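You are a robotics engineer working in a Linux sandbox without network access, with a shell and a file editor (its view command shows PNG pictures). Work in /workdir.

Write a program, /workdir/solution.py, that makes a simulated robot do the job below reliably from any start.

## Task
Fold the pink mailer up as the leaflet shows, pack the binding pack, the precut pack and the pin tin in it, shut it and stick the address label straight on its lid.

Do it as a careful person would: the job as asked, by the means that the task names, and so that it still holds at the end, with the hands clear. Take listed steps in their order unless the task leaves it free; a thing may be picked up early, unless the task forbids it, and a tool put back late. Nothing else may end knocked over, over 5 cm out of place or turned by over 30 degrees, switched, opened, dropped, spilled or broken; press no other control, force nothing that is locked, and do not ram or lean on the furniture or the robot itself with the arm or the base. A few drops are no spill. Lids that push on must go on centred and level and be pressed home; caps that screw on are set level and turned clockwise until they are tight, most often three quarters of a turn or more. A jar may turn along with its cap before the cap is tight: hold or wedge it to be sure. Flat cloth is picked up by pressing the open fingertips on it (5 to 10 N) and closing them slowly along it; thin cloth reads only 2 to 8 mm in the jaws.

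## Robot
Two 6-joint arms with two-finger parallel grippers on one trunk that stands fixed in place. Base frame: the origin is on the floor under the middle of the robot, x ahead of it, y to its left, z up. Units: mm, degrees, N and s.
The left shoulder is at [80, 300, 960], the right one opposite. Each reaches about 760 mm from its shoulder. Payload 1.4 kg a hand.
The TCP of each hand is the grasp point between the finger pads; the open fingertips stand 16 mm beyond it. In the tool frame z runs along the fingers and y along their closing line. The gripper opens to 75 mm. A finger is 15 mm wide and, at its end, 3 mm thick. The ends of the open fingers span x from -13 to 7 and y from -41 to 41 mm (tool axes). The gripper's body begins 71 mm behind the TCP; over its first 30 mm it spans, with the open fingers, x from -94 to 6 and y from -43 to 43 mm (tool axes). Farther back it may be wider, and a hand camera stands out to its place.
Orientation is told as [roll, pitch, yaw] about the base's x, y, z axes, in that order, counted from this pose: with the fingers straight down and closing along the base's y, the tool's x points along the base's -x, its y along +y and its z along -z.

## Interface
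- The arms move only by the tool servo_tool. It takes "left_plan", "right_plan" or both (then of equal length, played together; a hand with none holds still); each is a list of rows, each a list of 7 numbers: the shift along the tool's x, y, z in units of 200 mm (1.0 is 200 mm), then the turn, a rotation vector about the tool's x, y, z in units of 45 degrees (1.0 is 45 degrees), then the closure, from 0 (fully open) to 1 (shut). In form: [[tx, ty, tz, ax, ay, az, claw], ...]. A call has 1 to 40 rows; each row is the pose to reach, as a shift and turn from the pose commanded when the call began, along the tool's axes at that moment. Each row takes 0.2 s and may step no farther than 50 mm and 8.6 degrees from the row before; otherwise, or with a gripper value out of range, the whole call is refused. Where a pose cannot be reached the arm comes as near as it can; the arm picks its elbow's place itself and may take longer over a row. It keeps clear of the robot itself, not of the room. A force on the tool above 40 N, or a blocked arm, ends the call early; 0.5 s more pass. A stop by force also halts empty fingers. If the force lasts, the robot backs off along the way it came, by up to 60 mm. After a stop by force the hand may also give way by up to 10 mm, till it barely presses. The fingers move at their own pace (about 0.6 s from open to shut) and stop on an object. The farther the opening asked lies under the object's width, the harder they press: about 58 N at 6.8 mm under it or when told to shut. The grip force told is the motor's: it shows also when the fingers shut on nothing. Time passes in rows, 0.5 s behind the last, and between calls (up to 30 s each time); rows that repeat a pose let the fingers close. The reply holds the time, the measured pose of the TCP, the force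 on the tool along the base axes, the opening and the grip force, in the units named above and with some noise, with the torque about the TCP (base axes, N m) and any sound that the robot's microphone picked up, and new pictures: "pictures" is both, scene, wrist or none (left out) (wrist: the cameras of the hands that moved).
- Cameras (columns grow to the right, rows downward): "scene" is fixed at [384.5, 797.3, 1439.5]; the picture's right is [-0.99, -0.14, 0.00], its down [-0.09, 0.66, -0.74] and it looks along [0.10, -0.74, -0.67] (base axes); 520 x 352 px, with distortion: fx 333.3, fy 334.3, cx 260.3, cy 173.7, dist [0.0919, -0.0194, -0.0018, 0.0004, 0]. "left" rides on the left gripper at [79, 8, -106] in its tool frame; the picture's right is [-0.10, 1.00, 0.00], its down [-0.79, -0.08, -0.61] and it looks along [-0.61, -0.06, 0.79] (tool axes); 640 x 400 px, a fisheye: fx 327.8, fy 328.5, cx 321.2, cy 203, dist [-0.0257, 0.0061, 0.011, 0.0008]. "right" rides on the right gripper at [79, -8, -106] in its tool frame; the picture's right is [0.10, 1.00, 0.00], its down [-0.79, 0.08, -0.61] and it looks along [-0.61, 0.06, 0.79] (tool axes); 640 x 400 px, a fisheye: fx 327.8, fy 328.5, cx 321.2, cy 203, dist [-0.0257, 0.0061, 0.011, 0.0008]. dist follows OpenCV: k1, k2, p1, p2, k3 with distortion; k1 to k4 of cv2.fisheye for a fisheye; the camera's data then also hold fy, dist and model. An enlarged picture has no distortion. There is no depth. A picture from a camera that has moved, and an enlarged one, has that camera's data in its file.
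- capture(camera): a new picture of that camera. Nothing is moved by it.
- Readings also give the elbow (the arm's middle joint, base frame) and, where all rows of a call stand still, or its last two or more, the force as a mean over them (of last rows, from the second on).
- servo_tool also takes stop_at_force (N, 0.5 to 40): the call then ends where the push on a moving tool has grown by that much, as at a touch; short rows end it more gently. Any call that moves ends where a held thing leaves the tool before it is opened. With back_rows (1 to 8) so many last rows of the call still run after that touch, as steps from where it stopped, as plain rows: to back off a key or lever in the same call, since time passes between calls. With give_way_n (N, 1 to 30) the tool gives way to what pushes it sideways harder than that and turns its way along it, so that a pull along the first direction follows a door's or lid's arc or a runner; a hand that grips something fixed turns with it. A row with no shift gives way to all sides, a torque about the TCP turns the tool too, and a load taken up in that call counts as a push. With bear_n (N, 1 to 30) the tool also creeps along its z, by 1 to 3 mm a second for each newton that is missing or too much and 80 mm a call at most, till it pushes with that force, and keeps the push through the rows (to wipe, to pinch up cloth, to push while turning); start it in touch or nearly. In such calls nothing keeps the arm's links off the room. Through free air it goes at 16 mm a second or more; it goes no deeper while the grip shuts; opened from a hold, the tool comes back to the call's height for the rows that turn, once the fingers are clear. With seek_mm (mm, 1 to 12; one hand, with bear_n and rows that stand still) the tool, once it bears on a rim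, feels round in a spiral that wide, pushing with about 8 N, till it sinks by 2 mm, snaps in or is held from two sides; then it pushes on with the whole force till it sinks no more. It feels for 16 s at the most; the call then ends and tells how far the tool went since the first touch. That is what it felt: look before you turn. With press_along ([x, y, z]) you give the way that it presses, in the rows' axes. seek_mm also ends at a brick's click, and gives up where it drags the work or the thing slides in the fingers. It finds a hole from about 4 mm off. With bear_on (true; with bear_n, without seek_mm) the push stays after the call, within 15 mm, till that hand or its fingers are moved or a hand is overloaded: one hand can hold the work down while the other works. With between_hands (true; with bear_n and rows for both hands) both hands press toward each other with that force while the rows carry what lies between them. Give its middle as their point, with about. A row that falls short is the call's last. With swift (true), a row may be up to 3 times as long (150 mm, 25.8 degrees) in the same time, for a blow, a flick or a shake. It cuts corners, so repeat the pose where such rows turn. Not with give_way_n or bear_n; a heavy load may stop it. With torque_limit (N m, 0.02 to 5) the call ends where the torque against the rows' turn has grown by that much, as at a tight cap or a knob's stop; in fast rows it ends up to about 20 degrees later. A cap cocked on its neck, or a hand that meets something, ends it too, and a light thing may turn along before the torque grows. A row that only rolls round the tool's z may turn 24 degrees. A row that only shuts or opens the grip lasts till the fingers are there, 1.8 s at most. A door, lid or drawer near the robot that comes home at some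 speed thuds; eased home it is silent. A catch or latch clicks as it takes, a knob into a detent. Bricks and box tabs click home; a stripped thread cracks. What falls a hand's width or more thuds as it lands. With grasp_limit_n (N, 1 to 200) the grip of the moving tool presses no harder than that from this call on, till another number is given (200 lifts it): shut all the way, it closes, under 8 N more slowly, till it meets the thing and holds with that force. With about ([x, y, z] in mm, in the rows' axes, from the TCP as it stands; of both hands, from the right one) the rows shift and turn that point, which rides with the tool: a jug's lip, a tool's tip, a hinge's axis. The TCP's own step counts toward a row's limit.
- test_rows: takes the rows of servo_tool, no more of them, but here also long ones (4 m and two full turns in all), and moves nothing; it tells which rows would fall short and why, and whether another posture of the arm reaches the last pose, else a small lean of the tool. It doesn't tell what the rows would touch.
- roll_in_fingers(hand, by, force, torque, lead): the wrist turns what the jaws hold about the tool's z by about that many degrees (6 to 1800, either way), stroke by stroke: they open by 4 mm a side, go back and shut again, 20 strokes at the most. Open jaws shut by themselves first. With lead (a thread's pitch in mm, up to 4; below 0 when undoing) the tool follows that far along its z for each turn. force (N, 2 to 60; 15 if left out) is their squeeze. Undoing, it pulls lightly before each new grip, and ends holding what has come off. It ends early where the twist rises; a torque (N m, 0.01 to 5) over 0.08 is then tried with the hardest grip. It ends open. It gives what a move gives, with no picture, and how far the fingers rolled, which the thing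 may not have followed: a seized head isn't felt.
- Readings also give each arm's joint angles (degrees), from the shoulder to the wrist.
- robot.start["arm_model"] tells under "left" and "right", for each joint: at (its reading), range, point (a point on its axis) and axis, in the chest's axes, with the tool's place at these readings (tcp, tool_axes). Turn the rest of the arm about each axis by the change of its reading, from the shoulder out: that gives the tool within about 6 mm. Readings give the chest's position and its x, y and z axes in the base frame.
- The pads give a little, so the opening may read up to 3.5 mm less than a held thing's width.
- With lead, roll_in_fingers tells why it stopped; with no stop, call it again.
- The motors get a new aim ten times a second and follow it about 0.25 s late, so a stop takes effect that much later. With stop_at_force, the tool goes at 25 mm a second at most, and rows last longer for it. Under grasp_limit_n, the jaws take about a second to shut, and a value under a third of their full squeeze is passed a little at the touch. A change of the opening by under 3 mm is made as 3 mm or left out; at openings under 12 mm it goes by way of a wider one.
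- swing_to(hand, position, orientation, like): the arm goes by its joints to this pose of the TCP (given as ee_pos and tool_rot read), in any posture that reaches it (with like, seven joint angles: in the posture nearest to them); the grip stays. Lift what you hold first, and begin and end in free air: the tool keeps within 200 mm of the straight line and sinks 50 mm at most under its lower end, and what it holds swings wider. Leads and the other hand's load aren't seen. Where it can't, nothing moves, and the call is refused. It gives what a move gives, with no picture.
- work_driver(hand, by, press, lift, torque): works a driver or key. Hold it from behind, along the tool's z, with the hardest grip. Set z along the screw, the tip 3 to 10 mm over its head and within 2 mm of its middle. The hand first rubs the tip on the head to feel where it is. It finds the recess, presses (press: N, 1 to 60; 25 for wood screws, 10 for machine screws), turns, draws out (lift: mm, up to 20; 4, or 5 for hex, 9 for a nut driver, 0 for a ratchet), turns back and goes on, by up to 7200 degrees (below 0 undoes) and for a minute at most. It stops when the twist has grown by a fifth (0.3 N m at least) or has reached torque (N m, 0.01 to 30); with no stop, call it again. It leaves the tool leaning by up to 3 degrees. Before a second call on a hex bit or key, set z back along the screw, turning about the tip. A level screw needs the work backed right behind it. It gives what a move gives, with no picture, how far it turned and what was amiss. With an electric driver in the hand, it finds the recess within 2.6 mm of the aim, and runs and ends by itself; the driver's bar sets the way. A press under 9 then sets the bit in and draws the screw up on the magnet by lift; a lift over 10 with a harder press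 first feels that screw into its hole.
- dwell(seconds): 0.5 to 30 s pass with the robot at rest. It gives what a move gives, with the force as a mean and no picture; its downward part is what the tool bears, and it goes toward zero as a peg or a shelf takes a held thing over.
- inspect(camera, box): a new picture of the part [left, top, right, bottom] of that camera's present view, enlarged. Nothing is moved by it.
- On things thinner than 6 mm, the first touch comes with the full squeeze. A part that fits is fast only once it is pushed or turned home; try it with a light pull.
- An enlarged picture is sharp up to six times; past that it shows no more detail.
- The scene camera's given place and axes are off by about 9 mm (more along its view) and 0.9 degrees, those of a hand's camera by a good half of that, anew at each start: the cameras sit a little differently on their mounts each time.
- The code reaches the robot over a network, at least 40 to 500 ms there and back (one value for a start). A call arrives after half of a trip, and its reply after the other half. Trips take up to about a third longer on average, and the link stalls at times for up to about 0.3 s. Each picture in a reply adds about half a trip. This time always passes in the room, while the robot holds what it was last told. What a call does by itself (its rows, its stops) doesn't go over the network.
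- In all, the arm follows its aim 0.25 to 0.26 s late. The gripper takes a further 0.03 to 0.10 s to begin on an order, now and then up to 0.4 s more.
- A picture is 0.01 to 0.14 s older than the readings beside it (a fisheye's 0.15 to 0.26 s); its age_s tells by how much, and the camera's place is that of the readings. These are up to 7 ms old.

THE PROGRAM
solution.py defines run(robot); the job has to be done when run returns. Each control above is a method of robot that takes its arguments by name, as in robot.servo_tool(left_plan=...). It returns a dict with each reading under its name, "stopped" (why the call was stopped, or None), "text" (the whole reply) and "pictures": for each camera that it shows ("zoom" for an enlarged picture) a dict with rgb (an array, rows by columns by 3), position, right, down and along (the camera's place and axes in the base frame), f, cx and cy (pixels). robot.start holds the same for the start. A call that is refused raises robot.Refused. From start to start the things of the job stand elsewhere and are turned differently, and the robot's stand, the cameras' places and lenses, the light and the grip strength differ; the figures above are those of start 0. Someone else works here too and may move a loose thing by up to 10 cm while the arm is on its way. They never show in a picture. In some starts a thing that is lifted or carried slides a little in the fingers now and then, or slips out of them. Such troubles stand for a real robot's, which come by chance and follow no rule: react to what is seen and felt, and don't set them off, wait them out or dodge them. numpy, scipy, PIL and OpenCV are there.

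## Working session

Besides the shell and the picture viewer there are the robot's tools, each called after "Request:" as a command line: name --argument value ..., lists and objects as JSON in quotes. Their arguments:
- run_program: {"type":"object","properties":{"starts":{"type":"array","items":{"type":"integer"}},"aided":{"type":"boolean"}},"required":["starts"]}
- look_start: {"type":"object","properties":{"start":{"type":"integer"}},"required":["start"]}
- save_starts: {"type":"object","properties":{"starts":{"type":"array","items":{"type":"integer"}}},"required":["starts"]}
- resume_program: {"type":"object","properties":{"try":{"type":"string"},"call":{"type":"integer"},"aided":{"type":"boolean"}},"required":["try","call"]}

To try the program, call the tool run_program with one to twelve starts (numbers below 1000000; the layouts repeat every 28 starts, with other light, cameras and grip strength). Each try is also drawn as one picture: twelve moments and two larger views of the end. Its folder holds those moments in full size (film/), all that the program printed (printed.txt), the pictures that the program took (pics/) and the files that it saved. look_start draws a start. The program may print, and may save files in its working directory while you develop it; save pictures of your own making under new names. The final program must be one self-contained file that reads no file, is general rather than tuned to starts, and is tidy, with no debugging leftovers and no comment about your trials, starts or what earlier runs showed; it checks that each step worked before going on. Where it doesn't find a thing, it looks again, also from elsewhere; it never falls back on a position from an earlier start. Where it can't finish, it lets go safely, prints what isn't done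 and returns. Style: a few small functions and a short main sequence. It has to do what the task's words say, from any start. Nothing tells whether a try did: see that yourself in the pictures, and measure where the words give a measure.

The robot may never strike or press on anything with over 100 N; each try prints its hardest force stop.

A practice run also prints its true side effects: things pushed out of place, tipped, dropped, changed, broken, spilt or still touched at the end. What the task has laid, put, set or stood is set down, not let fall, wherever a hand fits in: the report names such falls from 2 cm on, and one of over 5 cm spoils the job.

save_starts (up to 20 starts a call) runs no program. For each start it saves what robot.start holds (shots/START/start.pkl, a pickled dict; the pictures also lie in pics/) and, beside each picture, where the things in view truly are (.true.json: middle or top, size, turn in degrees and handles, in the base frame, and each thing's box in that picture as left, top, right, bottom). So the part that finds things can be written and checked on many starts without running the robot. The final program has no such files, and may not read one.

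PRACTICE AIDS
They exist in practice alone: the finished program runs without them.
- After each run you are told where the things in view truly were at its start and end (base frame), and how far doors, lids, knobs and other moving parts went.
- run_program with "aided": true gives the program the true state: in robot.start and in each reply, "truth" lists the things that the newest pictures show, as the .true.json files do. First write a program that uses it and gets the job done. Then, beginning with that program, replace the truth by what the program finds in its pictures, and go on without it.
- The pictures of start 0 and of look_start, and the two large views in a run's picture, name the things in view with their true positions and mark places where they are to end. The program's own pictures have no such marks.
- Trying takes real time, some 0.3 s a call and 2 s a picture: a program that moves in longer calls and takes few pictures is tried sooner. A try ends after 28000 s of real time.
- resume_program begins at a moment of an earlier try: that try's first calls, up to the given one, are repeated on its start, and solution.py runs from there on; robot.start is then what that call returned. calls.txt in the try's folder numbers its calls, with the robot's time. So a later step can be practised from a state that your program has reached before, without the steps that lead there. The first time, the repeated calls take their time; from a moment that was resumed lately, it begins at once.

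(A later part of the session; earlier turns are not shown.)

View /workdir/view/a.png

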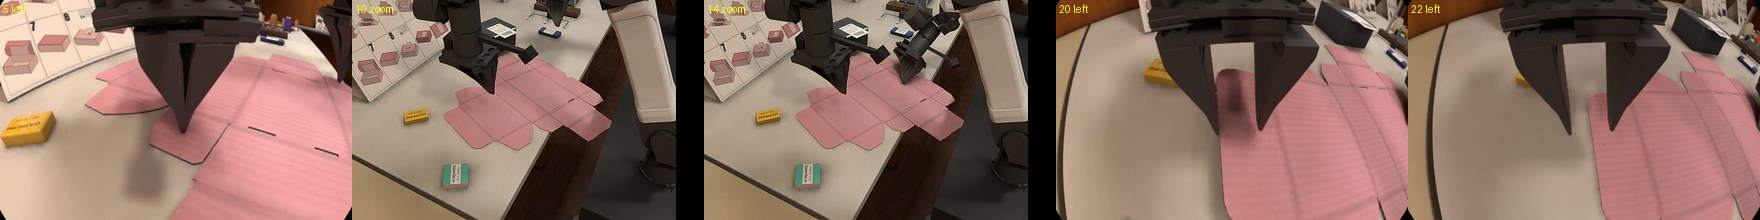

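```bash
cd /workdir && ls -la . src exp tools && wc -l src/*.py
```

```text
.:
total 2596
drwxr-xr-x 11 agent agent    4096 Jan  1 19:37 .
drwxr-xr-x 22 root  root     4096 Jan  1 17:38 ..
drwxr-xr-x  2 agent agent    4096 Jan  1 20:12 __pycache__
-rw-r--r--  1 agent agent 1483719 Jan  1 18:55 calib1.pkl
-rw-r--r--  1 agent agent 1086416 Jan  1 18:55 calib2.pkl
drwxr-xr-x  2 agent agent    4096 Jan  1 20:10 exp
drwxr-xr-x  2 agent agent    4096 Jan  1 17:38 pics
drwxr-xr-x 22 agent agent    4096 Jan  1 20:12 runs
drwxr-xr-x 30 agent agent    4096 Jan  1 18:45 shots
-rw-r--r--  1 agent agent   24844 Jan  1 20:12 solution.py
-rw-r--r--  1 agent agent    1059 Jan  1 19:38 spheres.pkl
drwxr-xr-x  2 agent agent    4096 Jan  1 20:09 src
drwxr-xr-x  3 agent agent    4096 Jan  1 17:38 start0
drwxr-xr-x  2 agent agent    4096 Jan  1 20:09 tools
drwxr-xr-x  2 agent agent    4096 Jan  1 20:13 view

exp:
total 68
drwxr-xr-x  2 agent agent 4096 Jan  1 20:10 .
drwxr-xr-x 11 agent agent 4096 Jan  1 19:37 ..
-rw-r--r--  1 agent agent  533 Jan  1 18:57 cal.py
-rw-r--r--  1 agent agent 1304 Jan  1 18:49 e1.py
-rw-r--r--  1 agent agent 2001 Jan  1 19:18 e10.py
-rw-r--r--  1 agent agent 1774 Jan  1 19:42 e11.py
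-rw-r--r--  1 agent agent 1450 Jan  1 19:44 e12.py
-rw-r--r--  1 agent agent 1349 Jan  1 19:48 e13.py
-rw-r--r--  1 agent agent 1462 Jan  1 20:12 e14.py
-rw-r--r--  1 agent agent 1297 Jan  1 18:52 e2.py
-rw-r--r--  1 agent agent  915 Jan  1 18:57 e3.py
-rw-r--r--  1 agent agent 1172 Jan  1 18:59 e4.py
-rw-r--r--  1 agent agent 1335 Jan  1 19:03 e5.py
-rw-r--r--  1 agent agent 1590 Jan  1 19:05 e6.py
-rw-r--r--  1 agent agent 1553 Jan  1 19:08 e7.py
-rw-r--r--  1 agent agent 1436 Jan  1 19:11 e8.py
-rw-r--r--  1 agent agent 1315 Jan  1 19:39 e9.py

src:
total 40
drwxr-xr-x  2 agent agent 4096 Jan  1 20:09 .
drwxr-xr-x 11 agent agent 4096 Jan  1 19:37 ..
-rw-r--r--  1 agent agent 2015 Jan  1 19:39 blank.py
-rw-r--r--  1 agent agent 2221 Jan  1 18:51 cam.py
-rw-r--r--  1 agent agent 3766 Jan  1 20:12 dev2.py
-rw-r--r--  1 agent agent 5421 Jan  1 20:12 dev3.py
-rw-r--r--  1 agent agent 3264 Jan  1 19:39 dev_geo.py
-rw-r--r--  1 agent agent 3881 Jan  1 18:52 dev_motion.py
-rw-r--r--  1 agent agent 2814 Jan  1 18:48 kin.py

tools:
total 80
drwxr-xr-x  2 agent agent 4096 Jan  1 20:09 .
drwxr-xr-x 11 agent agent 4096 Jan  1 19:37 ..
-rw-r--r--  1 agent agent  849 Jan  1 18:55 calib1.py
-rw-r--r--  1 agent agent 1984 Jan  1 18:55 calib2.py
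-rw-r--r--  1 agent agent 1280 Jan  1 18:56 calib3.py
-rw-r--r--  1 agent agent  508 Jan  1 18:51 common.py
-rw-r--r--  1 agent agent  679 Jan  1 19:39 design.py
-rw-r--r--  1 agent agent 3250 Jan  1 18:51 fit0.py
-rw-r--r--  1 agent agent 1215 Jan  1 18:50 lp.py
-rwxr-xr-x  1 agent agent  129 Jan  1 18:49 mk.sh
-rw-r--r--  1 agent agent  987 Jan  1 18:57 mkcal.py
-rw-r--r--  1 agent agent  710 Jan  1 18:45 montage.py
-rwxr-xr-x  1 agent agent  170 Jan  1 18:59 o.sh
-rw-r--r--  1 agent agent 1212 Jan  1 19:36 plot.py
-rw-r--r--  1 agent agent 1069 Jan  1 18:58 prof.py
-rw-r--r--  1 agent agent 1456 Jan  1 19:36 selfcol.py
-rw-r--r--  1 agent agent 2399 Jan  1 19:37 selfcol2.py
-rw-r--r--  1 agent agent  939 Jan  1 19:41 stiff.py
-rw-r--r--  1 agent agent  818 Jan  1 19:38 tops.py
-rwxr-xr-x  1 agent agent  134 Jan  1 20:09 x.sh
   38 src/blank.py
   53 src/cam.py
   92 src/dev2.py
  114 src/dev3.py
   58 src/dev_geo.py
   94 src/dev_motion.py
   85 src/kin.py
  534 total
```

```bash
cd /workdir && cat src/kin.py src/cam.py src/blank.py
```

```text
import numpy as np
import cv2
from scipy.spatial.transform import Rotation

DOWN = np.diag([-1.0, 1.0, -1.0])
SIDE = {'left': 1.0, 'right': -1.0}
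Q_LOW = np.array([-148.0, -88, 2, -88, 2, -118])
Q_HIGH = np.array([173.0, 118, 175, 88, 178, 118])


def vec(*a):
    return np.array(a, float)


def unit(v):
    return np.asarray(v, float) / np.linalg.norm(v)


def rot(axis, deg):
    return Rotation.from_rotvec(unit(axis) * np.radians(deg)).as_matrix()


def pose(p=(0, 0, 0), R=np.eye(3)):
    T = np.eye(4)
    T[:3, :3], T[:3, 3] = R, p
    return T


def inv(T):
    return pose(-T[:3, :3].T @ T[:3, 3], T[:3, :3].T)


def apply(T, p):
    return np.asarray(p, float) @ T[:3, :3].T + T[:3, 3]


def rpy_to_R(rpy):
    return Rotation.from_euler('xyz', rpy, degrees=True).as_matrix() @ DOWN


def R_to_rpy(R):
    return Rotation.from_matrix(R @ DOWN).as_euler('xyz', degrees=True)


def rotvec(R):
    return np.degrees(Rotation.from_matrix(R).as_rotvec())


def joint_frames(hand, q):
    """Points on and directions of the six joint axes, and the tool's pose, at joint angles q."""
    s = SIDE[hand]
    pts = [(60, 300 * s, 919), (80, 300 * s, 960), (80, 300 * s, 1224), (20, 300 * s, 1469), (20, 300 * s, 1543), (20, 300 * s, 1543)]
    axes = [(0, 0, -s), (0, 1, 0), (0, 1, 0), (0, 1, 0), (-s, 0, 0), (0, 1 if s > 0 else 1, 0)]
    T, P, A = np.eye(4), [], []
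    for p, a, d in zip(pts, axes, q):
        P.append(apply(T, p))
        A.append(T[:3, :3] @ a)
        R = rot(a, d)
        T = T @ pose(p - R @ p, R)
    tool = pose((64, 133.7 * s, 1543), np.array([[1, 0, 0], [0, 0, -s], [0, s, 0]]))
    return np.array(P), np.array(A), T @ tool


def ik(hand, T):
    """Joint angles for a tool pose, and the margin to the nearest limit (degrees; below 0: out of reach)."""
    s = SIDE[hand]
    R = T[:3, :3]
    w = apply(T, (-44, 0, -166.3)) - (60, 300 * s, 960)
    az = np.arctan2(w[1], w[0])
    out, across = vec(np.cos(az), np.sin(az), 0), vec(-np.sin(az), np.cos(az), 0)
    z = R[:, 2]
    pitch = np.arctan2(z @ out, z[2])
    q5 = np.degrees(np.arccos(np.clip(-s * (z @ across), -1, 1)))
    r = np.hypot(w[0], w[1]) - 20 - 74 * np.sin(pitch)
    h = w[2] - 74 * np.cos(pitch)
    d, a, b, bend = np.hypot(r, h), 264.0, 252.2, np.arctan2(60, 245)
    c = (d * d - a * a - b * b) / (2 * a * b)
    e = np.arccos(np.clip(c, -1, 1))
    q2 = np.arctan2(r, h) - np.arctan2(b * np.sin(e), a + b * np.cos(e))
    q4 = (np.degrees(pitch - q2 - e - bend) + 180) % 360 - 180
    x0 = np.cos(pitch) * out - np.sin(pitch) * vec(0, 0, 1)
    q6 = -s * np.degrees(np.arctan2(np.cross(x0, R[:, 0]) @ z, x0 @ R[:, 0]))
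    q = vec(-s * np.degrees(az), np.degrees(q2), np.degrees(e + bend), q4, q5, q6)
    stretch = (a + b - 6 - d) / 2
    return q, min((q - Q_LOW).min(), (Q_HIGH - q).min(), stretch)


class View:
    """A picture with its lens; T is the camera's pose in the base frame."""

    def __init__(self, pic):
        self.rgb = pic['rgb']
        self.f = vec(pic['f'], pic.get('fy', pic['f']))
        self.c = vec(pic['cx'], pic['cy'])
        self.model = pic.get('model')
        self.dist = np.asarray(pic.get('dist', np.zeros(5)), float)
        u, _, vt = np.linalg.svd(np.column_stack([pic['right'], pic['down'], pic['along']]))
        self.T = pose(pic['position'], u @ vt)

    def pixels(self, p):
        """Pixels of points given in the camera's frame."""
        p = np.asarray(p, float)
        k = self.dist
        if self.model == 'fisheye':
            r = np.maximum(np.hypot(p[..., 0], p[..., 1]), 1e-9)
            t = np.arctan2(r, p[..., 2])
            t2 = np.minimum(t * t, 1.8)
            xy = p[..., :2] * (t * (1 + t2 * (k[0] + t2 * (k[1] + t2 * (k[2] + t2 * k[3])))) / r)[..., None]
        else:
            x, y = p[..., 0] / np.maximum(p[..., 2], 1), p[..., 1] / np.maximum(p[..., 2], 1)
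            r2 = np.minimum(x * x + y * y, 2)
            g = 1 + r2 * (k[0] + r2 * (k[1] + r2 * k[4]))
            xy = np.stack([x * g + 2 * k[2] * x * y + k[3] * (r2 + 2 * x * x), y * g + k[2] * (r2 + 2 * y * y) + 2 * k[3] * x * y], -1)
        return xy * self.f + self.c

    def project(self, p):
        return self.pixels(apply(inv(self.T), p))

    def directions(self, uv):
        """Unit rays in the camera's frame."""
        want = (np.asarray(uv, float) - self.c) / self.f
        xy = want.copy()
        for _ in range(8):
            xy = xy + want - (self.pixels(self._ray(xy) * 1e3) - self.c) / self.f
        return self._ray(xy)

    def _ray(self, xy):
        r = np.maximum(np.linalg.norm(xy, axis=-1, keepdims=True), 1e-9)
        t = r if self.model == 'fisheye' else np.arctan(r)
        return np.concatenate([xy / r * np.sin(t), np.cos(t)], -1)

    def on_plane(self, uv, z):
        d = self.directions(uv) @ self.T[:3, :3].T
        return self.T[:3, 3] + d * ((z - self.T[2, 3]) / d[..., 2])[..., None]

    def sample(self, image, uv):
        uv = np.asarray(uv, np.float32)
        return cv2.remap(image, uv[..., 0], uv[..., 1], cv2.INTER_LINEAR)


def mirrored(half):
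    return half + [(-u, v) for u, v in half[::-1] if u]


def build_panels():
    """name -> (parent, point on the crease, way the panel lies from it, outline), all as the blank lies flat."""
    panels = {
        'base': (None, (0, 0), (0, 1), mirrored([(93.3, -58.5), (93.3, 58.5)])),
        'front': ('base', (0, -58.5), (0, -1), mirrored([(0, -109.3), (7, -112.5), (10.2, -119.7), (90.6, -119.7), (91, -58.5)])),
        'back': ('base', (0, 58.5), (0, 1), mirrored([(91, 58.5), (90.6, 119.7)])),
        'lid': ('back', (0, 120.5), (0, 1), mirrored([(86, 120.5), (85, 235.1)])),
        'tuck': ('lid', (0, 235.1), (0, 1), mirrored([(81, 235.1), (80.5, 273.6), (75.6, 283.6), (64.9, 291.2)])),
    }
    ear = [(91, 60.5), (139, 59.8), (144.8, 64.2), (144.7, 102.5), (120.3, 116.2), (91, 118.4)]
    for hand, s in (('left', -1), ('right', 1)):
        for name, parent, u, outline in (
                ('outer', 'base', 93.3, [(93.3, -59.2), (155.4, -59.2), (155.4, 59.2), (93.3, 59.2)]),
                ('top', hand + ' outer', 155.4, [(155.4, -56.3), (160.1, -56.3), (160.1, 56.3), (155.4, 56.3)]),
                ('inner', hand + ' top', 160.1, [(160.1, -56.1), (220, -53.2), (220, 53.2), (160.1, 56.1)]),
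                ('front ear', 'front', 91, [(u, -v) for u, v in ear]),
                ('back ear', 'back', 91, ear),
                ('wing', 'lid', 85, [(85, 121.5), (102.2, 127.3), (116.2, 138.5), (130.9, 157.3), (138.7, 172.6), (138.4, 211.2), (85, 230)])):
            panels[hand + ' ' + name] = (parent, (s * u, 0), (s, 0), [(s * u, v) for u, v in outline])
    return panels


PANELS = build_panels()


def panel_poses(angles):
    """Where each panel's flat points go (mailer frame) when the creases stand at these angles."""
    poses = {}
    for name, (parent, point, way, _) in PANELS.items():
        R, p = rot((way[1], -way[0], 0), angles.get(name, 0)), vec(*point, 1)
        poses[name] = poses.get(parent, np.eye(4)) @ pose(p - R @ p, R)
    return poses
```

```bash
cd /workdir && cat src/dev_motion.py src/dev2.py src/dev3.py src/dev_geo.py; cat exp/e14.py tools/x.sh tools/o.sh tools/design.py tools/common.py
```

```text
import pickle, json

class Rig:
    def __init__(self, robot):
        self.robot = robot
        self.last = robot.start
        self.cmd = {h: self.read(h) for h in SIDE}
        self.claw = {h: float(np.clip(1 - robot.start[h + '_finger_gap'] / 75, 0, 1)) for h in SIDE}
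        for h in SIDE:
            if self.claw[h] > 0.93: self.claw[h] = 1.0
            if self.claw[h] < 0.03: self.claw[h] = 0.0
        self.log = []
        self.n = 0

    def call(self, name, **kw):
        self.n += 1
        r = getattr(self.robot, name)(**kw)
        if 'left_ee_pos' in r:
            self.last = r
        self.log.append((self.n, name, kw, r, {h: self.cmd[h].copy() for h in SIDE}))
        return r

    def save(self):
        pickle.dump(self.log, open('log.pkl', 'wb'))

    def read(self, h):
        return pose(self.last[h + '_ee_pos'], rpy_to_R(self.last[h + '_tool_rot']))

    def swing(self, h, T):
        self.cmd[h] = T.copy()
        return self.call('swing_to', hand=h, position=list(map(float, T[:3, 3])), orientation=list(map(float, R_to_rpy(T[:3, :3]))))

    def move(self, paths, step=30.0, turn=7.0, hold=0, claw=None, **kw):
        """paths: hand -> list of poses (equal length)."""
        claw = claw or {}
        self.claw.update(claw)
        hands = list(paths)
        prev = {h: self.cmd[h] for h in hands}
        seq = {h: [] for h in hands}
        for k in range(len(paths[hands[0]])):
            n = 1
            for h in hands:
                D = inv(prev[h]) @ paths[h][k]
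                n = max(n, int(np.ceil(max(np.linalg.norm(D[:3, 3]) / step, np.linalg.norm(rotvec(D[:3, :3])) / turn))))
            for h in hands:
                D = inv(prev[h]) @ paths[h][k]
                rv = np.radians(rotvec(D[:3, :3]))
                for i in range(1, n + 1):
                    seq[h].append(prev[h] @ pose(D[:3, 3] * i / n, Rotation.from_rotvec(rv * i / n).as_matrix()))
                prev[h] = paths[h][k]
        for h in hands:
            seq[h] += [seq[h][-1]] * hold
        for a in range(0, len(seq[hands[0]]), 40):
            plans = {}
            for h in hands:
                rows = []
                for T in seq[h][a:a + 40]:
                    D = inv(self.cmd[h]) @ T
                    rows.append([float(v) for v in (*D[:3, 3] / 200, *rotvec(D[:3, :3]) / 45, self.claw[h])])
                plans[h + '_plan'] = rows
                self.cmd[h] = seq[h][a:a + 40][-1]
            r = self.call('servo_tool', **plans, **kw)
            short = [k + ': ' + str(r[k]) for k in r if 'out of reach' in k or 'short' in k]
            if short:
                print('  short:', short)
            if r['stopped'] or short:
                print('  stopped:', r['stopped'])
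                for h in hands:
                    self.cmd[h] = self.read(h)
                break
        return r

    def go(self, h, *Ts, claw=None, **kw):
        return self.move({h: list(Ts)}, claw=None if claw is None else {h: claw}, **kw)

    def travel(self, h, *Ts, **kw):
        q0 = ik(h, self.cmd[h])[0]
        path = []
        for T in Ts:
            q1, m = ik(h, T)
            if m < 0: print('  UNREACHABLE', h, np.round(q1), m)
            n = max(1, int(np.ceil(np.abs(q1 - q0).max() / 3.5)))
            path += [joint_frames(h, q0 + (q1 - q0) * i / n)[2] for i in range(1, n)] + [T]
            q0 = q1
        return self.go(h, *path, step=45, turn=8.4, **kw)

    def show(self, h, tag=''):
        D = self.read(h)
        print(f'[{self.n}] {tag} {h} t={self.last["time_s"]} pos', np.round(D[:3, 3], 1), 'read-cmd', np.round(D[:3, 3] - self.cmd[h][:3, 3], 1),
              np.round(rotvec(D[:3, :3] @ self.cmd[h][:3, :3].T), 1), 'F', self.last[h + '_wrist_force'], 'gap', self.last[h + '_finger_gap'])


def P(x, y, z, roll=0, pitch=0, yaw=0):
    return pose((x, y, z), rpy_to_R([roll, pitch, yaw]))

exec(open('/workdir/exp/cal.py').read())
Q0 = vec(35, 35, 90, 45, 90, 0)
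TIP = vec(1, 0, 18)
UP = vec(0, 0, 1)
np.set_printoptions(precision=1, suppress=True, linewidth=200)
LOGF = open('out.txt', 'w')
def say(*a):
    print(*a, file=LOGF, flush=True)

def axes(z, x=None, y=None):
    z = unit(z)
    if x is None:
        x = np.cross(y, z)
    x = unit(x - (np.asarray(x, float) @ z) * z)
    return np.column_stack([x, np.cross(z, x), z])

def lean(az, tilt, roll=0):
    """Fingers lean by tilt towards azimuth az; roll 0: camera under/behind, 180: camera on top."""
    return rot(UP, az) @ rot((0, 1, 0), -tilt) @ rot(UP, roll) @ DOWN

def at(p, R, point=TIP):
    return pose(np.asarray(p, float) - R @ point, R)

class Rig2(Rig):
    def __init__(self, robot, start):
        Rig.__init__(self, robot)
        self.cal = {h: np.array(CALS[start, h]) for h in SIDE}
        self.parts = {}
        self.note(robot.start)
    def note(self, r):
        for t in r.get('truth') or []:
            self.parts[t['name'].replace('pink mailer ', '')] = t
    def call(self, name, **kw):
        r = Rig.call(self, name, **kw)
        self.note(r)
        return r
    def dq(self, h, q):
        x = self.cal[h]
        return x[:6] + x[12:18] * np.radians(q - Q0)
    def rd(self, h, T):
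        q, m = ik(h, T)
        if m < -6: say('  UNREACH', h, q, m); raise Abort()
        return joint_frames(h, q - self.dq(h, q - self.dq(h, q)))[2]
    def true(self, h, T=None):
        q = ik(h, self.read(h) if T is None else T)[0]
        return joint_frames(h, q + self.dq(h, q))[2]
    def tgo(self, h, *Ts, **kw):
        return self.go(h, *[self.rd(h, T) for T in Ts], **kw)
    def ttravel(self, h, *Ts, **kw):
        return self.travel(h, *[self.rd(h, T) for T in Ts], **kw)
    def tip(self, h, point=TIP):
        return apply(self.true(h), point)
    def rep(self, h, tag='', point=TIP):
        say(f'[{self.n}] {tag} {h} tip', self.tip(h, point), 'aim', apply(self.true(h, self.cmd[h]), point), 'F', self.last[h + '_wrist_force'], 'gap', self.last[h + '_finger_gap'],
            [k + ':' + str(self.last[k]) for k in self.last if 'sound' in k or 'hear' in k])
    def angles(self, r, tag=''):
        T = r.get('truth') or []
        m = [(t['centre'], t['yaw'], t['tilt']) for t in T if t['name'] == 'pink mailer']
        say(f'[{self.n}] {tag}', m, {t['name'][12:]: t['now'] for t in T if 'now' in t and abs(t['now']) > 0})
    def look(self, tag='', box=None, cam='scene'):
        r = self.call('inspect', camera=cam, box=box) if box else self.call('capture', camera=cam)
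        self.angles(r, tag)
        return r
    def M(self):
        m = self.parts['pink mailer']
        return pose((m['centre'][0], m['centre'][1], 740), rot(UP, m['yaw']))

STIFF = vec(80, 80, 80, 15, 10, 10)

def load(h, T, force, point=TIP):
    """The pose to aim at so that the soft arm, with the tool at T, pushes with this force at this point of the tool."""
    q = ik(h, T)[0]
    P_, A_, _ = joint_frames(h, q)
    torque = (A_ * np.cross((apply(T, point) - P_) / 1000, force)).sum(1)
    return joint_frames(h, q + np.degrees(torque / STIFF))[2]

def low_point(R, gap):
    e = vec(1, gap / 2, 18)
    return e * (1, -1, 1) if (R @ e)[2] > (R @ (e * (1, -1, 1)))[2] else e

def resume(g, run, n):
    import glob
    L = pickle.load(open(glob.glob(f'/workdir/runs/{run:03d}_*')[0] + '/log.pkl', 'rb'))
    L = [e for e in L if e[0] <= n]
    for e in L:
        g.note(e[3])
        for h in SIDE:
            if h + '_plan' in e[2] and e[1] == 'servo_tool': g.claw[h] = e[2][h + '_plan'][-1][6]
    g.cmd = {h: L[-1][4][h].copy() for h in SIDE}
    g.log = [(e[0], e[1], e[2], {k: v for k, v in e[3].items() if k != 'pictures'}, e[4]) for e in L]
    g.n = n

class Abort(Exception): pass

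def way(g, paths, step=30.0, turn=7.0, hold=0, **kw):
    """paths: hand -> list of (true pose, gap mm or None); equal lengths."""
    hands = list(paths)
    prev = {h: (g.cmd[h], g.claw[h]) for h in hands}
    seq = {h: [] for h in hands}
    for k in range(len(paths[hands[0]])):
        goal = {h: (g.rd(h, paths[h][k][0]), prev[h][1] if paths[h][k][1] is None else 1 - paths[h][k][1] / 75) for h in hands}
        n = 1
        for h in hands:
            D = inv(prev[h][0]) @ goal[h][0]
            n = max(n, int(np.ceil(max(np.linalg.norm(D[:3, 3]) / step, np.linalg.norm(rotvec(D[:3, :3])) / turn))))
        for h in hands:
            D = inv(prev[h][0]) @ goal[h][0]
            rv = np.radians(rotvec(D[:3, :3]))
            seq[h] += [(prev[h][0] @ pose(D[:3, 3] * i / n, Rotation.from_rotvec(rv * i / n).as_matrix()), prev[h][1] + (goal[h][1] - prev[h][1]) * i / n) for i in range(1, n + 1)]
        prev = goal
    for h in hands:
        seq[h] += [seq[h][-1]] * hold
    for a in range(0, len(seq[hands[0]]), 40):
        plans = {}
        for h in hands:
            plans[h + '_plan'] = [[float(v) for v in (*(inv(g.cmd[h]) @ T)[:3, 3] / 200, *rotvec((inv(g.cmd[h]) @ T)[:3, :3]) / 45, np.clip(c, 0, 1))] for T, c in seq[h][a:a + 40]]
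            g.cmd[h], g.claw[h] = seq[h][a:a + 40][-1]
        r = g.call('servo_tool', **plans, **kw)
        short = [k + ': ' + str(r[k]) for k in r if 'out of reach' in k or 'short' in k]
        if r['stopped'] or short:
            say('  STOPPED', r['stopped'], short); raise Abort()
            for h in hands:
                g.cmd[h] = g.read(h)
            break
    return r

def go(g, h, *items, **kw):
    return way(g, {h: [i if isinstance(i, tuple) else (i, None) for i in items]}, **kw)

def lifted(T, dz):
    return pose(T[:3, 3] + (0, 0, dz), T[:3, :3])

def backed(T, d):
    return T @ pose((0, 0, -d))

def press(g, h, T, force=15, gap=0):
    g.ttravel(h, lifted(T, 70), claw=1 - gap / 75)
    go(g, h, lifted(T, 15), step=20)
    go(g, h, T, load(h, T, (0, 0, -force)), step=10, hold=1)

def unpress(g, h, T, up=70):
    go(g, h, T, lifted(T, 15), lifted(T, up), step=20)

def slide(g, h, M0, M1, spot, yaw0, force=8, tilt=0):
    turn = (rotvec(M1[:3, :3] @ M0[:3, :3].T)[2] + 180) % 360 - 180
    p0, p1 = apply(M0, (*spot, 2)), apply(M1, (*spot, 2))
    Ts = [at(p0 + (p1 - p0) * t, lean(yaw0 + turn * t, tilt)) for t in np.linspace(0, 1, 21)]
    press(g, h, Ts[0], force, 75)
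    drag = unit(p1 - p0 + 1e-6) * 0.45 * force
    go(g, h, *[load(h, T, drag + (0, 0, -force)) for T in Ts], load(h, Ts[-1], (0, 0, -force)), step=15, hold=1)
    g.rep(h, 'slid')
    unpress(g, h, Ts[-1])

class Crease:
    """x: outward along the flat flap, y: towards the side it folds to."""
    def __init__(self, M, name, along=0, angles={}):
        parent, point, w, _ = PANELS[name]
        F = M @ panel_poses(angles)[parent]
        p = vec(*point, 1) + along * vec(abs(w[1]), abs(w[0]), 0)
        self.o, self.x, self.y = apply(F, p), F[:3, :3] @ vec(*w, 0), F[:3, 2]
        self.az = np.degrees(np.arctan2(-self.x[1], -self.x[0]))
    def dir(self, a):
        return self.x * np.cos(np.radians(a)) + self.y * np.sin(np.radians(a))
    def p(self, x, y):
        return self.o + self.x * x + self.y * y
    def arc(self, a, r, behind=0):
        return self.o + self.dir(a) * r - self.dir(a + 90) * behind

def flick(g, h, C, L, roll, top=55, gap=30):
    R = lean(C.az, 7, roll); e = low_point(R, gap)
    A = lambda p: at(p, R, e)
    arc = lambda a, N, f: load(h, A(C.arc(a, L, 1)), -N * C.dir(a) + f * C.dir(a + 90), e)
    g.ttravel(h, A(C.p(L + 8, 70)), claw=1 - gap / 75)
    go(g, h, A(C.p(L + 8, 14)), step=20)
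    go(g, h, load(h, A(C.p(L + 8, -1)), (0, 0, -1.5), e), step=8)
    go(g, h, arc(0, 7, -1.5), step=8, hold=1); g.rep(h, 'pushed', e)
    go(g, h, *[arc(a, 6, 1) for a in range(0, top + 1, 5)]); g.rep(h, 'up', e); g.look('flick', None, h)
    go(g, h, A(C.arc(top - 12, L + 20)), A(C.p(L + 25, L * 0.7)), step=12, hold=1); g.look('off', None, h)

def slide2(g, M0, M1, spots, force=6, mu=0.5, tilt=20):
    turn = (rotvec(M1[:3, :3] @ M0[:3, :3].T)[2] + 180) % 360 - 180
    mid = vec(*np.mean(list(spots.values()), 0), 0)
    c0, c1 = apply(M0, mid), apply(M1, mid)
    Ms = [pose(c0 + (c1 - c0) * t, rot(UP, turn * t) @ M0[:3, :3]) @ pose(-mid) for t in np.linspace(0, 1, 21)]
    R = {h: lean(-50 * SIDE[h], tilt) for h in SIDE}
    Ts = {h: [at(apply(M, (*spots[h], 2)), R[h]) for M in Ms] for h in SIDE}
    for h in SIDE: g.ttravel(h, lifted(Ts[h][0], 60), claw=1)
    way(g, {h: [(lifted(Ts[h][0], 15), 0)] for h in SIDE}, step=20)
    way(g, {h: [(Ts[h][0], 0), (load(h, Ts[h][0], (0, 0, -force)), 0)] for h in SIDE}, step=10, hold=1)
    g.look('pressed', None, 'left')
    way(g, {h: [(load(h, b, unit(b[:3, 3] - a[:3, 3]) * mu * force + (0, 0, -force)), 0) for a, b in zip(Ts[h], Ts[h][1:])] for h in SIDE}, step=20, hold=1)
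    for h in SIDE: g.rep(h, 'slid'); say('   wanted', apply(Ts[h][-1], TIP))
    way(g, {h: [(load(h, Ts[h][-1], (0, 0, -force)), 0), (Ts[h][-1], 0), (lifted(Ts[h][-1], 15), 0), (lifted(Ts[h][-1], 70), 0)] for h in SIDE}, step=20)

def run(robot):
    g = Rig2(robot, START)
    if RESUME: resume(g, *RESUME)
    try:
        main(g)
    except Abort:
        say('ABORT')
    finally:
        g.save()

START, RESUME, B = 19, None, [160, 100, 400, 340]

SPH_LINK = np.array([0]*9 + [0, 1, 1, 1, 1, 1, 3, 3, 3])
SPH = np.array([[0, 0, 8, 9], [-20, 0, -30, 18], [-10, 30, -70, 15], [-10, -30, -70, 15], [-85, 32, -68, 14], [-85, -32, -68, 14], [-44, 0, -110, 29], [82, 0, -120, 22], [35, 0, -112, 12],
                [-44, 0, -163, 33], [35, 0, 0, 28], [70, 0, 0, 32], [70, 0, -25, 32], [0, 14, -70, 36], [0, -14, -70, 36], [0, 0, -50, 30], [0, 0, -110, 30], [0, 0, -180, 32]], float)

def link_frames(h, T):
    P_, A_, _ = joint_frames(h, ik(h, T)[0]); A_[4] *= SIDE[h]
    e = unit(P_[4] - P_[3]); L4 = pose(P_[4], np.column_stack([A_[4], np.cross(e, A_[4]), e]))
    f = unit(P_[3] - P_[2]); L3 = pose(P_[3], np.column_stack([np.cross(A_[3], f), A_[3], f]))
    return np.array([T, L4, L4, L3])

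def spheres(h, T):
    F = link_frames(h, T)[SPH_LINK]
    return np.einsum('kij,kj->ki', F[:, :3, :3], SPH[:, :3]) + F[:, :3, 3]

def arm_gap(TL, TR):
    a, b = spheres('left', TL), spheres('right', TR)
    return (np.linalg.norm(a[:, None] - b[None], axis=-1) - SPH[:, 3][:, None] - SPH[:, 3][None]).min()

def stand_gap(h, T):
    a = spheres(h, T)
    return (np.hypot(np.maximum(a[:, 0] - 160, 0), np.maximum(a[:, 2] - 875, 0)) - SPH[:, 3]).min()

def hand_cloud(gap):
    """(points, is_finger_end) in the tool frame."""
    pts = []
    for z in np.arange(18, -59, -4.0):
        d = 18 - z
        lo = np.interp(d, [0, 6, 53, 66], [-5, -12, -55, -94]); th = np.interp(d, [0, 20, 44, 66], [3, 6.5, 14, 22])
        for x in np.linspace(lo, 7, max(3, int((7 - lo) / 7))):
            for s in (1, -1):
                pts += [(x, s * gap / 2, z), (x, s * min(gap / 2 + th, 46), z)]
    pts += [(x, y, z) for x in np.linspace(-96, 6, 12) for y in np.linspace(-43, 43, 9) for z in (-58, -82)]
    pts += [(-44 + 29 * np.cos(a), 29 * np.sin(a), z) for a in np.arange(0, 6.28, .5) for z in range(-90, -150, -15)]
    pts += [(79 + x, y, -115 + z) for x in (-18, 0, 18) for y in (-25, 0, 25) for z in (-20, 0, 18)] + [(x, y, -112) for x in (0, 20, 40, 60) for y in (-10, 10)]
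    pts = np.array(pts, float)
    return pts, pts[:, 2] > -12

def poly_dist(p, poly):
    poly = np.array(poly, float); a, b = poly, np.roll(poly, -1, 0); e = b - a
    t = np.clip(((p[:, None, :2] - a) * e).sum(-1) / (e * e).sum(-1), 0, 1)
    d = np.linalg.norm(p[:, None, :2] - a - t[..., None] * e, axis=-1).min(1)
    cr = ((a[:, 1] > p[:, None, 1]) != (b[:, 1] > p[:, None, 1])) & (p[:, None, 0] < a[:, 0] + (p[:, None, 1] - a[:, 1]) * e[:, 0] / np.where(e[:, 1] == 0, 1e-9, e[:, 1]))
    d[cr.sum(1) % 2 == 1] = 0
    return np.hypot(d, p[:, 2] - 1)

def card_gaps(h, T, gap, M, angles, within=15):
    """panel -> (gap of the finger ends, gap of the rest)"""
    pts, end = hand_cloud(gap); w = apply(T, pts); s = spheres(h, T)[9:]
    out = {}
    for n, Tp in panel_poses(angles).items():
        Ti = inv(M @ Tp)
        d = poly_dist(apply(Ti, w), PANELS[n][3]) - 1
        rest = min(d[~end].min(), (poly_dist(apply(Ti, s), PANELS[n][3]) - SPH[9:, 3]).min())
        if min(rest, d[end].min()) < within: out[n] = (int(d[end].min()), int(rest))
    out['table'] = (int(w[end, 2].min() - 740), int(min(w[~end, 2].min(), (s[:, 2] - SPH[9:, 3]).min()) - 740))
    if min(out['table']) >= within: del out['table']
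    return out
def main(g):
        slide2(g, g.M(), pose((400, 30, 740), rot(UP, 0)), {'left': (-117, 88), 'right': (117, -88)})
        g.ttravel('right', at((400, -100, 880), lean(90, 40, -90)))
        g.ttravel('left', at((400, 300, 900), lean(-90, 7, 90)))
        g.look('moved', B)
        M = g.M(); W = lambda *p: apply(M, p); yaw = g.parts['pink mailer']['yaw']
        H = at(W(0, -32, 4), lean(yaw + 90, 52, -90))
        press(g, 'right', H); g.rep('right'); g.look('held', B)
        M = g.M()
        flick(g, 'left', Crease(M, 'tuck'), 56.3, 90)
        A = lambda v, z, t, az: at(W(0, v, z), lean(yaw + az, t, 90))
        go(g, 'left', (A(310, 30, 48, -80), 0), A(305, 6, 48, -80), A(279, 6, 48, -80), step=10, hold=1); g.look('under', B)
        for w in ((265, 60, 60, -72), (236, 125, 72, -68), (180, 108, 72, -70), (130, 72, 70, -75), (90, 38, 60, -85)):
            go(g, 'left', A(*w), step=12, hold=1); g.rep('left'); g.look(str(w), B)
        C = Crease(M, 'back')
        for a0, a1 in ((60, 100), (100, 125), (125, 142)):
            go(g, 'left', *[load('left', at(C.arc(a, 45, 4), lean(C.az, np.interp(a, (60, 140), (58, 28)), 90)), (1 + a / 50) * C.dir(a + 90)) for a in np.linspace(a0, a1, 6)], hold=2)
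            g.rep('left'); g.look(a1, B)
        g.call('dwell', seconds=10)
        go(g, 'left', *[at(C.arc(a, 45, 4), lean(C.az, np.interp(a, (60, 140), (58, 28)), 90)) for a in np.linspace(140, 60, 9)], hold=2)
        g.look('free', B)
#!/bin/bash
cd /workdir; tools/mk.sh src/kin.py src/cam.py src/blank.py src/dev_geo.py src/dev_motion.py src/dev2.py src/dev3.py "$@"
#!/bin/bash
# show out.txt of the last run and build the montage
cd /workdir; R=$(ls -dt runs/* | head -1); cat $R/out.txt; rm -f view/a.png; python3 tools/lp.py $R "$@"
import sys
for f in ['kin','cam','blank','dev_geo']: exec(open(f'/workdir/src/{f}.py').read())
np.set_printoptions(precision=0,suppress=True,linewidth=200)
TIP=vec(1,0,18);UP=vec(0,0,1)
def lean(az,tilt,roll=0): return rot(UP,az)@rot((0,1,0),-tilt)@rot(UP,roll)@DOWN
def at(p,R,point=TIP): return pose(np.asarray(p,float)-R@point,R)
def MM(x,y,yaw): return pose((x,y,740),rot(UP,yaw))
def check(tag,M,angles,**hands):
    s=tag+': '
    for h,(T,gap) in hands.items():
        q,m=ik(h,T); s+=f'\n   {h} m={m:.0f} q={q} stand={stand_gap(h,T):.0f} {card_gaps(h,T,gap,M,angles)}'
    if len(hands)==2: s+=f'\n   arms={arm_gap(hands["left"][0],hands["right"][0]):.0f}'
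    print(s)
import sys,glob,pickle,json
exec(open('/workdir/src/kin.py').read()); exec(open('/workdir/src/cam.py').read())
np.set_printoptions(precision=2,suppress=True,linewidth=200)
from PIL import Image
def rundir(n): return glob.glob(f'/workdir/runs/{n:03d}_*')[0]
def load(n): return pickle.load(open(rundir(n)+'/log.pkl','rb'))
def start_truth(s):
    T={}
    for c in ['scene','left','right']:
        for t in json.load(open(f'/workdir/shots/{s}/pics/000_{c}.true.json'))['things']: T[t['name']]=t
    return T
```

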